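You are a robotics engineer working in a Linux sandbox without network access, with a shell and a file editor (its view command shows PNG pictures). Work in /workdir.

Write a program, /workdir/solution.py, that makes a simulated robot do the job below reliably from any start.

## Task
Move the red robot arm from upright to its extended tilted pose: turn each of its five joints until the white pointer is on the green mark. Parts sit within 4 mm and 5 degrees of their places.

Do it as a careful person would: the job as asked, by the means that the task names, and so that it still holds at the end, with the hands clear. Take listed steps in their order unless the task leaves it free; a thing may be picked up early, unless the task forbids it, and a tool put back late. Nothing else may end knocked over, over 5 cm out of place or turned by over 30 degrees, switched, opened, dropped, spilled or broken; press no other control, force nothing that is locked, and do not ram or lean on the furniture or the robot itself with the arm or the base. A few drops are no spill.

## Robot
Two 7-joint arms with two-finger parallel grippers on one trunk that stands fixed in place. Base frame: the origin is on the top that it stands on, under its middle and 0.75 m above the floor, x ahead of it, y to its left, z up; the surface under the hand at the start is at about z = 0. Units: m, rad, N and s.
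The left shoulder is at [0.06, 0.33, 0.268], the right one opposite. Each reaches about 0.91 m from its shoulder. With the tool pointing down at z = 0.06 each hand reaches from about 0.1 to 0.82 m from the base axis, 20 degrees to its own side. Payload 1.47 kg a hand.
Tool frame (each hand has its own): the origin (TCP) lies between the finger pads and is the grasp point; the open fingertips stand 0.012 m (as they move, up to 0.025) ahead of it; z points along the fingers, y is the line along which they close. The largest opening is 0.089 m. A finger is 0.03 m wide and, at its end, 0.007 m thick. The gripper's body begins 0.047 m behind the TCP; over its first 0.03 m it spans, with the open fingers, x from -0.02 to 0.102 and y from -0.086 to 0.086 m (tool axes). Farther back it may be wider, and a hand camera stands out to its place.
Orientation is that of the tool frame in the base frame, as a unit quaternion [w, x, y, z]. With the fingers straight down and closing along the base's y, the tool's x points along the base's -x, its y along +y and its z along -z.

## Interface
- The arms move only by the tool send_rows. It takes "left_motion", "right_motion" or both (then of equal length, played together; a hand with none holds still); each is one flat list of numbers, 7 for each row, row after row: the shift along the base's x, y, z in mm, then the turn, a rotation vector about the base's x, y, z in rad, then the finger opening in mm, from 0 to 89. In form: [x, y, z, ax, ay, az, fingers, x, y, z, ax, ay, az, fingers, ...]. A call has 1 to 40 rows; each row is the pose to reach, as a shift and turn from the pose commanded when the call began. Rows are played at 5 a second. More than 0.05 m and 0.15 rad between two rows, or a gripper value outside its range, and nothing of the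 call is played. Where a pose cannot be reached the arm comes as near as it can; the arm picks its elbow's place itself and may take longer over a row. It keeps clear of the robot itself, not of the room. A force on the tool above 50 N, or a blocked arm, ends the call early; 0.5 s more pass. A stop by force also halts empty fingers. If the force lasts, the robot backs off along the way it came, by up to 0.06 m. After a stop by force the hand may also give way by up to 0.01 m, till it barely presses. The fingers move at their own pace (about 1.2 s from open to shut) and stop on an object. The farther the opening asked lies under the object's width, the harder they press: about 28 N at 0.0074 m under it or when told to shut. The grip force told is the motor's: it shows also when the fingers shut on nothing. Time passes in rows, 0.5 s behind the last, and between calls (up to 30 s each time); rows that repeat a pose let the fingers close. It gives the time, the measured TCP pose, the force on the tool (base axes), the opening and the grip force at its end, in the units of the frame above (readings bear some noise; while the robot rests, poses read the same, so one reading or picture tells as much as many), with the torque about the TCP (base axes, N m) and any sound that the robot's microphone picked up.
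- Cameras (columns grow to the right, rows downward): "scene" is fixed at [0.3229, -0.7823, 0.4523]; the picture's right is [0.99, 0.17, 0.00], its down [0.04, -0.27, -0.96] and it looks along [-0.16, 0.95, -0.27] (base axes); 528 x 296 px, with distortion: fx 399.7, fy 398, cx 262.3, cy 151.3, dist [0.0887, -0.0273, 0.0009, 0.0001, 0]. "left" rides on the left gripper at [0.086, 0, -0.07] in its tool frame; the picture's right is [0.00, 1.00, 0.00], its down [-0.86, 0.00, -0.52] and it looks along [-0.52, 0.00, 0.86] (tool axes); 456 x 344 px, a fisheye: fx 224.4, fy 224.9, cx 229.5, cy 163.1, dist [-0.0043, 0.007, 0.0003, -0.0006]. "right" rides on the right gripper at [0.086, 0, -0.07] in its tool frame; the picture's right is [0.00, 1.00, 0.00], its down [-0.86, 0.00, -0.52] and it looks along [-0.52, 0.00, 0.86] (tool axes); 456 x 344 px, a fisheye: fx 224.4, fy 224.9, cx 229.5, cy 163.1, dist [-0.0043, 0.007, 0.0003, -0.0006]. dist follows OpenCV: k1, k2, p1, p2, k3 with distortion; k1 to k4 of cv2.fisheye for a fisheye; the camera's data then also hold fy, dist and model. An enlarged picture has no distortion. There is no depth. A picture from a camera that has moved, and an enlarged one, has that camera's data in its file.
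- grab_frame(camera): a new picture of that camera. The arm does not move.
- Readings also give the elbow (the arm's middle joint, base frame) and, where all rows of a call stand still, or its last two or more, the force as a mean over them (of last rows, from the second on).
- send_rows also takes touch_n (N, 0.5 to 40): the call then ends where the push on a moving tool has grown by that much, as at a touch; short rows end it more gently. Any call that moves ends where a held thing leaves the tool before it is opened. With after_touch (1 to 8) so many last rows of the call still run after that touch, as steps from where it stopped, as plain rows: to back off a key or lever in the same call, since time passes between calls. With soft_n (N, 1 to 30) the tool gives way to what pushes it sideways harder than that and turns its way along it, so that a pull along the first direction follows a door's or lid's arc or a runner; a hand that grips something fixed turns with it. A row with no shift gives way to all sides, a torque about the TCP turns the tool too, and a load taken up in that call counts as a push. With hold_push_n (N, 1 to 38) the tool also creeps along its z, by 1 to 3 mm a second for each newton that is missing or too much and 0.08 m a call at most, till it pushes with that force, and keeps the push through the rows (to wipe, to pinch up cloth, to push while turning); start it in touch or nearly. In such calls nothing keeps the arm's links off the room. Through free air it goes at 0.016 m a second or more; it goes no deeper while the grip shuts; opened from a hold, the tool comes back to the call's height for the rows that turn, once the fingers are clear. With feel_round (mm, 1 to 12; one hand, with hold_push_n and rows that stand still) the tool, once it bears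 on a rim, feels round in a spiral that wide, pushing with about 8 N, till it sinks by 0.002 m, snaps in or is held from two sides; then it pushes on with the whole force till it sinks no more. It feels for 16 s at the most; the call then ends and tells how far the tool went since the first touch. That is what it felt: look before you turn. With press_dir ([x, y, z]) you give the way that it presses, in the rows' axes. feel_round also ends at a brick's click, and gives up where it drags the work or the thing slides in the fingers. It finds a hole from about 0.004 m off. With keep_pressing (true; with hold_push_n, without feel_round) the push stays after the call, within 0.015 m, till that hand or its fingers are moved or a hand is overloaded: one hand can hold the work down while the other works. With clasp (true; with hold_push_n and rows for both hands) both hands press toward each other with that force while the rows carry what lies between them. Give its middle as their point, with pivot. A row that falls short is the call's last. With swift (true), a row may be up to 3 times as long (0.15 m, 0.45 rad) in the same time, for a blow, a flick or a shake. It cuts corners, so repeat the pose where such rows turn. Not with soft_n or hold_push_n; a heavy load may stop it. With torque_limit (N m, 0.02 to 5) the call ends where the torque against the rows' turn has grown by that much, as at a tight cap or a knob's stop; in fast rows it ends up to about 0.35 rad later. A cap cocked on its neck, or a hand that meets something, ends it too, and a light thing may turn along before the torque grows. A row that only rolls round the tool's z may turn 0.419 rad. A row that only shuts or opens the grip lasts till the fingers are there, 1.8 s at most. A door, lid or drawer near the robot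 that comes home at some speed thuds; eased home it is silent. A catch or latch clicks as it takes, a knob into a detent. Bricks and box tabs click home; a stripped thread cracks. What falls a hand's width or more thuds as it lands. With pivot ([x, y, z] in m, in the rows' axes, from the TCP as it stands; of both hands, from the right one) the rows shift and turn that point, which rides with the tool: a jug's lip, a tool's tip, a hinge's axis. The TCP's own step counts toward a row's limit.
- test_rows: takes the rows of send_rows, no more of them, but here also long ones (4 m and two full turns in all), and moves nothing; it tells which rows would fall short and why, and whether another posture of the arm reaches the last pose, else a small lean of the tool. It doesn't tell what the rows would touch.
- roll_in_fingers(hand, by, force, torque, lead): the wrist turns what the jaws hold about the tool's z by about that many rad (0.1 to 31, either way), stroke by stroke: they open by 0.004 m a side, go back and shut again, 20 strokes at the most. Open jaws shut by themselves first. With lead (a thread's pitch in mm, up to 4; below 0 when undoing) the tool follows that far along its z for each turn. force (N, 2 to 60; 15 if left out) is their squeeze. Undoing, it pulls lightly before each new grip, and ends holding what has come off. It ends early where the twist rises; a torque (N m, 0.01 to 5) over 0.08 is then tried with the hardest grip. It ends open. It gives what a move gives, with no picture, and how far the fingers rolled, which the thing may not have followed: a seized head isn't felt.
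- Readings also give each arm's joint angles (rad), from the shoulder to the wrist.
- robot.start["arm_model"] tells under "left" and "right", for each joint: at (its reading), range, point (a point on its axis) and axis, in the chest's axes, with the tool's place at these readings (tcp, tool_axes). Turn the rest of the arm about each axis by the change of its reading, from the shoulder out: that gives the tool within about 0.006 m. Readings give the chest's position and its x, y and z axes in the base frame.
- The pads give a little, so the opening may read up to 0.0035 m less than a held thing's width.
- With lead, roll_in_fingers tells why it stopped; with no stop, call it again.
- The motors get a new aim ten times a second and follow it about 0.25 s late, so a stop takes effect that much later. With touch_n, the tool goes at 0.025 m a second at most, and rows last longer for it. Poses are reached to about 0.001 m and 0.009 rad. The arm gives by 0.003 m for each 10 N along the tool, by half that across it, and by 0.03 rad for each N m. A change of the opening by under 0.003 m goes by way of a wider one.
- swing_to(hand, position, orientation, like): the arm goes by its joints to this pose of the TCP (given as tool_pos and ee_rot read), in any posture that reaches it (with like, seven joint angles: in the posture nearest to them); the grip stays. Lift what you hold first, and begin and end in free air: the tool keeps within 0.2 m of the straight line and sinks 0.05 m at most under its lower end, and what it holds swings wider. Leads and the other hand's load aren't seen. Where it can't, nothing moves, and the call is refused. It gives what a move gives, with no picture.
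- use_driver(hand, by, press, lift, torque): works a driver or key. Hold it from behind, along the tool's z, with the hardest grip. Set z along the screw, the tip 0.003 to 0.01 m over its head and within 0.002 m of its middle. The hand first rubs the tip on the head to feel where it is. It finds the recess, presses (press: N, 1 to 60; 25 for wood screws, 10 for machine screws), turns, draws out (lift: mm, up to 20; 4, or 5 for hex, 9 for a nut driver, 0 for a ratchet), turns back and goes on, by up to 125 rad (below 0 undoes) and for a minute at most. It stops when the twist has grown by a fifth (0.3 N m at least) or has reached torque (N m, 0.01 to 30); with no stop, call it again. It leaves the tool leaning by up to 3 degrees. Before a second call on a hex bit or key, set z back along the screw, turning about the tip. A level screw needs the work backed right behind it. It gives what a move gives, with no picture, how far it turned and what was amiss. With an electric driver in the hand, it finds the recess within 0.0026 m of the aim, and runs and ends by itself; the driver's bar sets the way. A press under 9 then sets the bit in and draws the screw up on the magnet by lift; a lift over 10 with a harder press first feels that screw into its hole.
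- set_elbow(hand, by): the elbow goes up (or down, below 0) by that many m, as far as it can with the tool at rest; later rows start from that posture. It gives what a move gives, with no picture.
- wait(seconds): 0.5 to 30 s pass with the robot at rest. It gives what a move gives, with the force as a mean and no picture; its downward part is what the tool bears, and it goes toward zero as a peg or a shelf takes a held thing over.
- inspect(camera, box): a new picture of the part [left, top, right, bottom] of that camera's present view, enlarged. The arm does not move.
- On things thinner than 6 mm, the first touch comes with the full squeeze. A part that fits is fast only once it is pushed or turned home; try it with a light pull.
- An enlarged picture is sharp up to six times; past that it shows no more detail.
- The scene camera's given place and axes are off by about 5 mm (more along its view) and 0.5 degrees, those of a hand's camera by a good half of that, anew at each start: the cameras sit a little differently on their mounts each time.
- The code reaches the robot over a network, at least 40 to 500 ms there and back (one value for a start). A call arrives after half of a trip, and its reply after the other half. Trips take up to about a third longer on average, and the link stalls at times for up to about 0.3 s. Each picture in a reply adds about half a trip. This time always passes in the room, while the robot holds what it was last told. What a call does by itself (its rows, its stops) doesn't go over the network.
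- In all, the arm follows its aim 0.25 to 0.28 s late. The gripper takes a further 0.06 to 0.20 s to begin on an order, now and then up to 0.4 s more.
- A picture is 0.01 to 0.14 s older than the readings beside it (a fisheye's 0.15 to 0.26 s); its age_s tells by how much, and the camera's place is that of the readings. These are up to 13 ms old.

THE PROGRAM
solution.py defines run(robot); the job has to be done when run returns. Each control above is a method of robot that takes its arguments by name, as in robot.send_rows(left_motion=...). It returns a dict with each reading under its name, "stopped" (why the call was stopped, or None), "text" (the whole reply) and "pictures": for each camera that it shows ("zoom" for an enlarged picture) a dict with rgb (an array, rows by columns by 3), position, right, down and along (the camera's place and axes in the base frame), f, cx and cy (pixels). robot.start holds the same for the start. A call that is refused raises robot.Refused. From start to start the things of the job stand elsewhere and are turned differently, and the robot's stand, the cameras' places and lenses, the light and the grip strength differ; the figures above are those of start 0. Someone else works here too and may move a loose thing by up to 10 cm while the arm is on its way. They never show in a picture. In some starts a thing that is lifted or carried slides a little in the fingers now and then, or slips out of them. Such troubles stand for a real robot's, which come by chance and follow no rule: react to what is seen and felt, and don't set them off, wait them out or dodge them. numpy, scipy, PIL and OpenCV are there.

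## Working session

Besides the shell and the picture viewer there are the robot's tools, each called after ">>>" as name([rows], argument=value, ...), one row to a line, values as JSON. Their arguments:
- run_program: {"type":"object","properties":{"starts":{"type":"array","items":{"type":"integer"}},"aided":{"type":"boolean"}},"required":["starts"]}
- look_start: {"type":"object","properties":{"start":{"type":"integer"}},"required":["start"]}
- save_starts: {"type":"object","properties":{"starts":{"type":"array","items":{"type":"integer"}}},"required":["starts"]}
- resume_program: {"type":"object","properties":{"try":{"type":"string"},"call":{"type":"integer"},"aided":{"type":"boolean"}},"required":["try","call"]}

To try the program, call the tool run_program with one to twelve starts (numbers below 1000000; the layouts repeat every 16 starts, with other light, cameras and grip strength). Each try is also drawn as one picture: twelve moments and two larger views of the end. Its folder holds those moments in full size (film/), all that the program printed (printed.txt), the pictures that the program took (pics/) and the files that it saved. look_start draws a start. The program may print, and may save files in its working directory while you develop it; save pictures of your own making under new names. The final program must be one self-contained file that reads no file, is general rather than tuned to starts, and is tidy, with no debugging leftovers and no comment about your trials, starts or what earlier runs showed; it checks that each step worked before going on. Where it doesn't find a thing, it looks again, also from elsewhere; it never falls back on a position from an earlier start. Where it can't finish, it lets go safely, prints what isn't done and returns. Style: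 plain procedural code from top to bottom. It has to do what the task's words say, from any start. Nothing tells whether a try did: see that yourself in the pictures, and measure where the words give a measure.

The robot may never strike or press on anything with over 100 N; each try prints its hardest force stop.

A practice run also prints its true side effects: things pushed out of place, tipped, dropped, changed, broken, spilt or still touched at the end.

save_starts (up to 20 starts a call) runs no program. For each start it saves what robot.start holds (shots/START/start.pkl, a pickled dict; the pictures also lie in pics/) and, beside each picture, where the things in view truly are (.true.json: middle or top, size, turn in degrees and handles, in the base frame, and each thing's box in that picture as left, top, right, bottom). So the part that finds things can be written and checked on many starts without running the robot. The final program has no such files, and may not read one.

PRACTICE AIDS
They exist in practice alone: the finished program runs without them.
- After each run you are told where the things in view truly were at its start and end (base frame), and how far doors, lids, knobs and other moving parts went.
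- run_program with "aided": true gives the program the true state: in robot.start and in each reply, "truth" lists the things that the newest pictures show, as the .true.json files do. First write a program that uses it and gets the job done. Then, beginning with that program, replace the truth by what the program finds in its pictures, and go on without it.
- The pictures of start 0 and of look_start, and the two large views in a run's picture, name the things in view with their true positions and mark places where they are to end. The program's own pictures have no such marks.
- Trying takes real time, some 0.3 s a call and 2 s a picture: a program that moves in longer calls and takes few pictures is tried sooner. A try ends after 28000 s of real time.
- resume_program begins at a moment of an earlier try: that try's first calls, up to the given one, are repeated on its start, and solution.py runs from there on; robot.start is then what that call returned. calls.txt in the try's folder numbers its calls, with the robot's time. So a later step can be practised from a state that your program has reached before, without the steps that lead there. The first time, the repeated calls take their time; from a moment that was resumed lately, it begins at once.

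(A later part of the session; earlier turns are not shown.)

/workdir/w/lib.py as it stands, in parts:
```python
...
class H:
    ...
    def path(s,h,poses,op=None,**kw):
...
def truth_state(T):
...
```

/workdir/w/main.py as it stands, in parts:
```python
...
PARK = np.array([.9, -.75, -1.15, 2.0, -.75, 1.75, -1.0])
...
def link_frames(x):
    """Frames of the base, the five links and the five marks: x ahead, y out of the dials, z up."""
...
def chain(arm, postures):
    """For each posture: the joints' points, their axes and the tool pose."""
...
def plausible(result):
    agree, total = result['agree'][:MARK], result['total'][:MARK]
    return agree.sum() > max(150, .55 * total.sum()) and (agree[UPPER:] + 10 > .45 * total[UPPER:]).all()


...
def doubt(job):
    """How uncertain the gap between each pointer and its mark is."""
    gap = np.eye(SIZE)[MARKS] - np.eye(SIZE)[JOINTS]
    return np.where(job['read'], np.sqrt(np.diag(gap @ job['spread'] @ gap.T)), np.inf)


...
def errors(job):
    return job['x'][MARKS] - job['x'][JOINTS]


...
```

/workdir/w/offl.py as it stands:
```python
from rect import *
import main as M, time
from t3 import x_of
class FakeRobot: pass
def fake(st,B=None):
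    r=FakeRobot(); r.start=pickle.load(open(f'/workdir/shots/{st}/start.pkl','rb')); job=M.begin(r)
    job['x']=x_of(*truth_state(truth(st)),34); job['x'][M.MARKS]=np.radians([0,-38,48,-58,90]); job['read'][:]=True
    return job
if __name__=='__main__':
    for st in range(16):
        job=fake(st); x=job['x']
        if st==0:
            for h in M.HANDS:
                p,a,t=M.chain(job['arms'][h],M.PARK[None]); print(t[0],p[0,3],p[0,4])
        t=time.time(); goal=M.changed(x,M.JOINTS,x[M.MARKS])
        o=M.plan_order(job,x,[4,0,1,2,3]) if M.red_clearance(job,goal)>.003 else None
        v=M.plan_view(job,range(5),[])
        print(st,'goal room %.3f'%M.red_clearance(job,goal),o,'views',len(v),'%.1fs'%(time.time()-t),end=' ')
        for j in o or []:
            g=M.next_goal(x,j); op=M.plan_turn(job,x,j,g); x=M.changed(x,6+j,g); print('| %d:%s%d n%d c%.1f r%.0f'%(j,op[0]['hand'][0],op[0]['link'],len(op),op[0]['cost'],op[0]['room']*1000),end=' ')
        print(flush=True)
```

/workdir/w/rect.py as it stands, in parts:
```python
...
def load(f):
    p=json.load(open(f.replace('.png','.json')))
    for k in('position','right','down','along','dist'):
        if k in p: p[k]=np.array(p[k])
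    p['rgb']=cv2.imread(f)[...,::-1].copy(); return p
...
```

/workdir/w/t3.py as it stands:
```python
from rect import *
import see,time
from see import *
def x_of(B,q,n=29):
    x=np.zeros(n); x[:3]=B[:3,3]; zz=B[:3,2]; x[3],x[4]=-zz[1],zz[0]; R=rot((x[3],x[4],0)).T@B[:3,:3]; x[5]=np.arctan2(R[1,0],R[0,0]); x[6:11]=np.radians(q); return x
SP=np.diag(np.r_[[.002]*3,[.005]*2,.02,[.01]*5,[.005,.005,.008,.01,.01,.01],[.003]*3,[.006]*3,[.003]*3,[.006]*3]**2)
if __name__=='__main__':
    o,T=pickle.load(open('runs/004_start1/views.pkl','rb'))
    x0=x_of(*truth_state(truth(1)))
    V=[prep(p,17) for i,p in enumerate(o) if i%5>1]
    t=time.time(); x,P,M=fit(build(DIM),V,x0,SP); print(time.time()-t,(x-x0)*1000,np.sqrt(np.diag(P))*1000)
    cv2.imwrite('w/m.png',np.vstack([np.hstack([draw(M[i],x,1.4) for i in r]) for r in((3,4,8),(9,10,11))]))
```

```bash
cd /workdir; sed -i 's/^PARK = .*/PARK = np.array([1.4, -.9, -.7, 1.6, -.65, 2.25, -1.4])/' w/main.py
cat > w/dev.py <<'E'
"dev wrapper: logs what main does, next to the truth when aided"
import sys,time,pickle,copy,traceback
sys.path.insert(0,'/workdir/w')
import numpy as np
from lib import truth_state
from t3 import x_of
import main as M
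np.set_printoptions(precision=1,suppress=True,linewidth=220)
T={}; LOG=[]
def true_x():
    try: return x_of(*truth_state(T),34)
    except Exception as e: return None
class Proxy:
    def __init__(s,r):
        s.r=r; s.start=r.start; s.Refused=r.Refused; s.n=0; s.note(r.start)
    def note(s,r):
        for t in r.get('truth',[]) or []: T[t['name']]=t
    def __getattr__(s,name):
        f=getattr(s.r,name)
        def call(**kw):
            s.n+=1
            try: r=f(**kw)
            except s.Refused as e:
                print('   #%d %s REFUSED %s'%(s.n,name,e)); raise
            s.note(r)
            if name in('send_rows','swing_to'):
                h=kw.get('hand') or ('left' if 'left_motion' in kw else 'right')
                extra=''
                if name=='swing_to' and 'like' in kw: extra='like-miss %.2f'%abs(np.array(r[h+'_joint angles'])-kw['like']).max()
                else: extra='rows %d'%(len(kw[h+'_motion'])//7)
                print('   #%d t%.0f %s %s %s F%s open %s q%s %s'%(s.n,r['clock'],name,h,r[h+'_tool_pos'],r[h+'_ft_force'],r[h+'_opening'],np.array(r[h+'_joint angles']),extra), ('STOP '+str(r['stopped'])) if r['stopped'] else '', r['text'][r['text'].find('short')-60:][:200] if 'short' in r['text'] else '')
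            if name=='test_rows': print('   #%d test'%s.n,{k:v for k,v in r.items() if k not in('pictures',)} if 0 else r['text'][:300].replace('\n',' '))
            return r
        return call
def show(x): return 'b %s tilt %s yaw %.1f q %s'%(x[:3]*1000,np.degrees(x[3:5]),np.degrees(x[5]),np.degrees(x[6:11]))
def wrap(name,after):
    f=getattr(M,name)
    def g(*a,**k):
        t=time.process_time(); r=f(*a,**k); after(r,time.process_time()-t,*a,**k); return r
    setattr(M,name,g)
def a_fit(r,dt,parts,views,prior,spread,reaches):
    print('  fit %d views reach %.3f agree %s of %s ok %s %.1fs'%(len(views),reaches[0],r['agree'].astype(int),r['total'].astype(int),M.plausible(r),dt))
    LOG.append(dict(views=[{k:v for k,v in w.items() if k!='image'} for w in views],prior=prior.copy(),spread=spread.copy(),reaches=reaches,x=r['x'].copy(),true=true_x(),links=[p['link'] for p in parts]))
def a_look(r,dt,job,*a,**k):
    x=job['x']; print('LOOK',r,show(x),'marks',np.degrees(x[11:16]),'doubt',np.degrees(M.doubt(job)))
    t=true_x()
    if t is not None:
        d=x-t; d[5]=(d[5]+np.pi)%(2*np.pi)-np.pi
        print('  TRUE',show(t),'| err',show(d),'tip',1000*(M.link_frames(x)[5][:3,3]-M.link_frames(t)[5][:3,3]))
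def install():
    wrap('fit',a_fit); wrap('look',a_look); wrap('find_red_arm',a_look)
    wrap('plan_order',lambda r,dt,job,x,joints,dead=None: dead is None and print('ORDER',r,'%.1fs'%dt))
    f=M.turn_joint
    def tj(job,joint,*a,**k):
        print('TURN',joint,'error %.1f'%np.degrees(M.errors(job)[joint])); r=f(job,joint,*a,**k); print('TURNED',joint,r,np.degrees(M.errors(job))); return r
    M.turn_joint=tj
def run(robot):
    install(); p=Proxy(robot)
    try: M.run(p)
    finally:
        pickle.dump(LOG,open('log.pkl','wb'))
E
cat > solution.py <<'E'
import sys; sys.path.insert(0,'/workdir/w')
from dev import run
E
python - <<'E'
import sys; sys.path.insert(0,'/workdir/w')
from offl import *
job=fake(0); print(M.chain(job['arms']['left'],M.PARK[None])[2])
E
```

```text
[[[-0.322 -0.945 -0.06   0.348]
  [-0.947  0.322  0.015  0.433]
  [ 0.005  0.061 -0.998  0.479]
  [ 0.     0.     0.     1.   ]]]
```

>>> run_program(starts=[0], aided=true)

```text
start 0: the program ran to its end; ended at 1086 s after 571 calls; force stops 0; side effects: lamp head was changed; picture: runs/006_start0/film.png
truly, at the start (base frame, m): robot arm middle [0.203, -0.025, 0.051], turned 93.0 degrees; gripper middle [0.338, -0.147, 0.27], turned to -0.0 degrees (shut -30.0, open 150.0); forearm middle [0.259, -0.045, 0.271], turned to -0.4 degrees (shut -30.0, open 80.0); wrist middle [0.303, -0.114, 0.27], turned to -0.1 degrees (shut -90.0, open 60.0); upper door latch middle [0.429, -0.365, 0.184], turned to 0.0 degrees (shut 0.0, open 90.0); upper arm middle [0.202, -0.026, 0.21], turned to -0.0 degrees (shut -70.0, open 25.0); monitor middle [0.624, 0.027, 0.347], turned to 0.0 degrees (shut -12.0, open 12.0); monitor power button middle [0.602, -0.203, 0.213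], slid to -0.0 (shut 0.0, open 0.002); arm turret middle [0.19, -0.04, 0.121], turned to 45.0 degrees (shut -100.0, open 100.0); space key middle [0.471, 0.051, 0.031], slid to -0.0 (shut 0.0, open 0.004); alt key middle [0.471, 0.123, 0.03], slid to -0.0 (shut 0.0, open 0.004); letter v key middle [0.49, 0.073, 0.032], slid to -0.0 (shut 0.0, open 0.004); letter b key middle [0.49, 0.054, 0.032], slid to -0.0 (shut 0.0, open 0.004); letter c key middle [0.49, 0.092, 0.032], slid to -0.0 (shut 0.0, open 0.004); computer side door middle [0.562, -0.372, 0.106], turned to 0.0 degrees (shut 0.0, open 50.0); letter n key middle [0.49, 0.035, 0.032], slid to -0.0 (shut 0.0, open 0.004)
truly, at the end (base frame, m): robot arm middle [0.203, -0.025, 0.051], turned 93.0 degrees; gripper middle [0.212, -0.268, 0.251], turned to 89.4 degrees (shut -30.0, open 150.0); upper door latch middle [0.429, -0.365, 0.184], turned to 0.0 degrees (shut 0.0, open 90.0); wrist middle [0.212, -0.226, 0.275], turned to -45.8 degrees (shut -90.0, open 60.0); lamp arm middle [0.692, -0.296, 0.517], turned to -0.2 degrees (shut -10.0, open 30.0); forearm middle [0.231, -0.151, 0.263], turned to 50.7 degrees (shut -30.0, open 80.0); monitor power button middle [0.602, -0.203, 0.213], slid to -0.0 (shut 0.0, open 0.002); computer side door middle [0.562, -0.372, 0.106], turned to 0.0 degrees (shut 0.0, open 50.0); computer middle [0.567, -0.442, 0.101], turned -92.0 degrees
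truly, parts that move: gripper turns from -30 (shut) to 150 (open) degrees: -0 at the start, -0 to 91.3 on the way, 89.4 at the end; forearm turns from -30 (shut) to 80 (open) degrees: -0.4 at the start, -1 to 51 on the way, 50.7 at the end; wrist turns from -90 (shut) to 60 (open) degrees: -0.1 at the start, -49.2 to 0.4 on the way, -45.8 at the end; upper door latch turns from 0 (shut) to 90 (open) degrees: 0 at the start, 0 to 0 on the way, 0 at the end; upper arm turns from -70 (shut) to 25 (open) degrees: -0 at the start, -36.9 to 0.1 on the way, -34.6 at the end; monitor turns from -12 (shut) to 12 (open) degrees: 0 at the start, 0 to 0 on the way, 0 at the end; monitor power button slides from 0 (shut) to 2 (open) mm: -0 at the start, -0 to -0 on the way, -0 at the end; arm turret turns from -100 (shut) to 100 (open) degrees: 45 at the start, -1.1 to 45.3 on the way, -0.9 at the end
77 355 292 127 196  47  16  22   6  30] of [376 336 462 534 132 280  50  20  33  36  48] ok True 1.9s
LOOK True b [203.4 -25.7  16.2] tilt [ 0.1 -0.1] yaw 273.1 q [ -0.8 -34.6  50.6 -45.6  90.1] marks [  0.  -34.6  50.1 -46.3  89.8] doubt [0.2 0.4 0.4 1.4 0.6]
  TRUE b [203.  -25.1  16.2] tilt [ 0. -0.] yaw -86.8 q [ -0.9 -34.6  50.7 -45.8  89.4] | err b [ 0.4 -0.6  0.1] tilt [ 0.1 -0. ] yaw -0.0 q [ 0.1 -0.  -0.1  0.2  0.7] tip [ 0.4 -1.  -0.3]
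   #553 t1059 swing_to right [0.3313, -0.0457, 0.2891] F[0.3, 0.8, 0.4] open 0.0889 q[ 0.8  0.1 -0.1  1.7  0.2  1.8  0.3] like-miss 0.16  
  fit 4 views reach 0.008 agree [382 281 386 223  75 202  49  19  13   5  29] of [419 318 501 438  88 286  51  19  31  35  41] ok True 1.6s
LOOK True b [203.4 -25.8  16.1] tilt [ 0.1 -0.1] yaw 273.1 q [ -0.8 -34.6  50.7 -45.6  90.1] marks [  0.  -34.6  50.1 -46.3  89.8] doubt [0.2 0.4 0.4 1.4 0.6]
  TRUE b [203.  -25.1  16.2] tilt [ 0. -0.] yaw -86.8 q [ -0.9 -34.6  50.7 -45.8  89.4] | err b [ 0.4 -0.7 -0.1] tilt [ 0.1 -0. ] yaw -0.0 q [ 0.1 -0.  -0.   0.2  0.7] tip [ 0.4 -1.1 -0.4]
   #559 t1068 swing_to right [0.2101, -0.0894, 0.3754] F[-0.7, 0.1, 0.6] open 0.0889 q[ 1.  -0.7 -0.   2.2 -0.   1.6 -0.1] like-miss 0.04  
  fit 4 views reach 0.008 agree [396 273 333 220 115 181  46  14  23  10  28] of [404 339 454 454 125 251  51  23  36  40  41] ok True 1.5s
LOOK True b [203.4 -25.5  16.1] tilt [ 0.1 -0.1] yaw 273.2 q [ -0.9 -34.7  50.7 -45.6  90.1] marks [  0.  -34.6  50.1 -46.3  89.8] doubt [0.2 0.4 0.4 1.4 0.6]
  TRUE b [203.  -25.1  16.2] tilt [ 0. -0.] yaw -86.8 q [ -0.9 -34.6  50.7 -45.8  89.4] | err b [ 0.4 -0.4 -0.1] tilt [ 0.1 -0.1] yaw 0.0 q [ 0.  -0.1  0.   0.2  0.7] tip [ 0.3 -0.9 -0.5]
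   #565 t1078 swing_to right [0.2704, -0.1685, 0.3477] F[0.2, 0.2, -0.4] open 0.0889 q[ 0.9 -0.7 -0.4  2.3  0.2  1.6  1.4] like-miss 0.07  
  fit 4 views reach 0.008 agree [487 337 312 339 112 209  46   0  15   4  36] of [501 395 426 554 141 301  48   0  32  36  64] ok True 2.1s
LOOK True b [203.4 -25.3  16.1] tilt [ 0.  -0.1] yaw 273.2 q [ -0.8 -34.6  50.7 -45.6  90.1] marks [  0.  -34.6  50.1 -46.3  89.9] doubt [0.2 0.4 0.4 1.4 0.6]
  TRUE b [203.  -25.1  16.2] tilt [ 0. -0.] yaw -86.8 q [ -0.9 -34.6  50.7 -45.8  89.4] | err b [ 0.4 -0.3 -0.1] tilt [ 0.  -0.1] yaw 0.0 q [ 0.1 -0.  -0.   0.2  0.7] tip [ 0.4 -0.5 -0.3]
   #571 t1086 swing_to right [0.3485, -0.4327, 0.4787] F[-0.1, -0.1, -0.2] open 0.0889 q[ 1.4 -0.9 -0.7  1.6 -0.6  2.2 -1.4] like-miss 0.04  
[ 0.8  0.1 -0.5 -0.7 -0.2]
```

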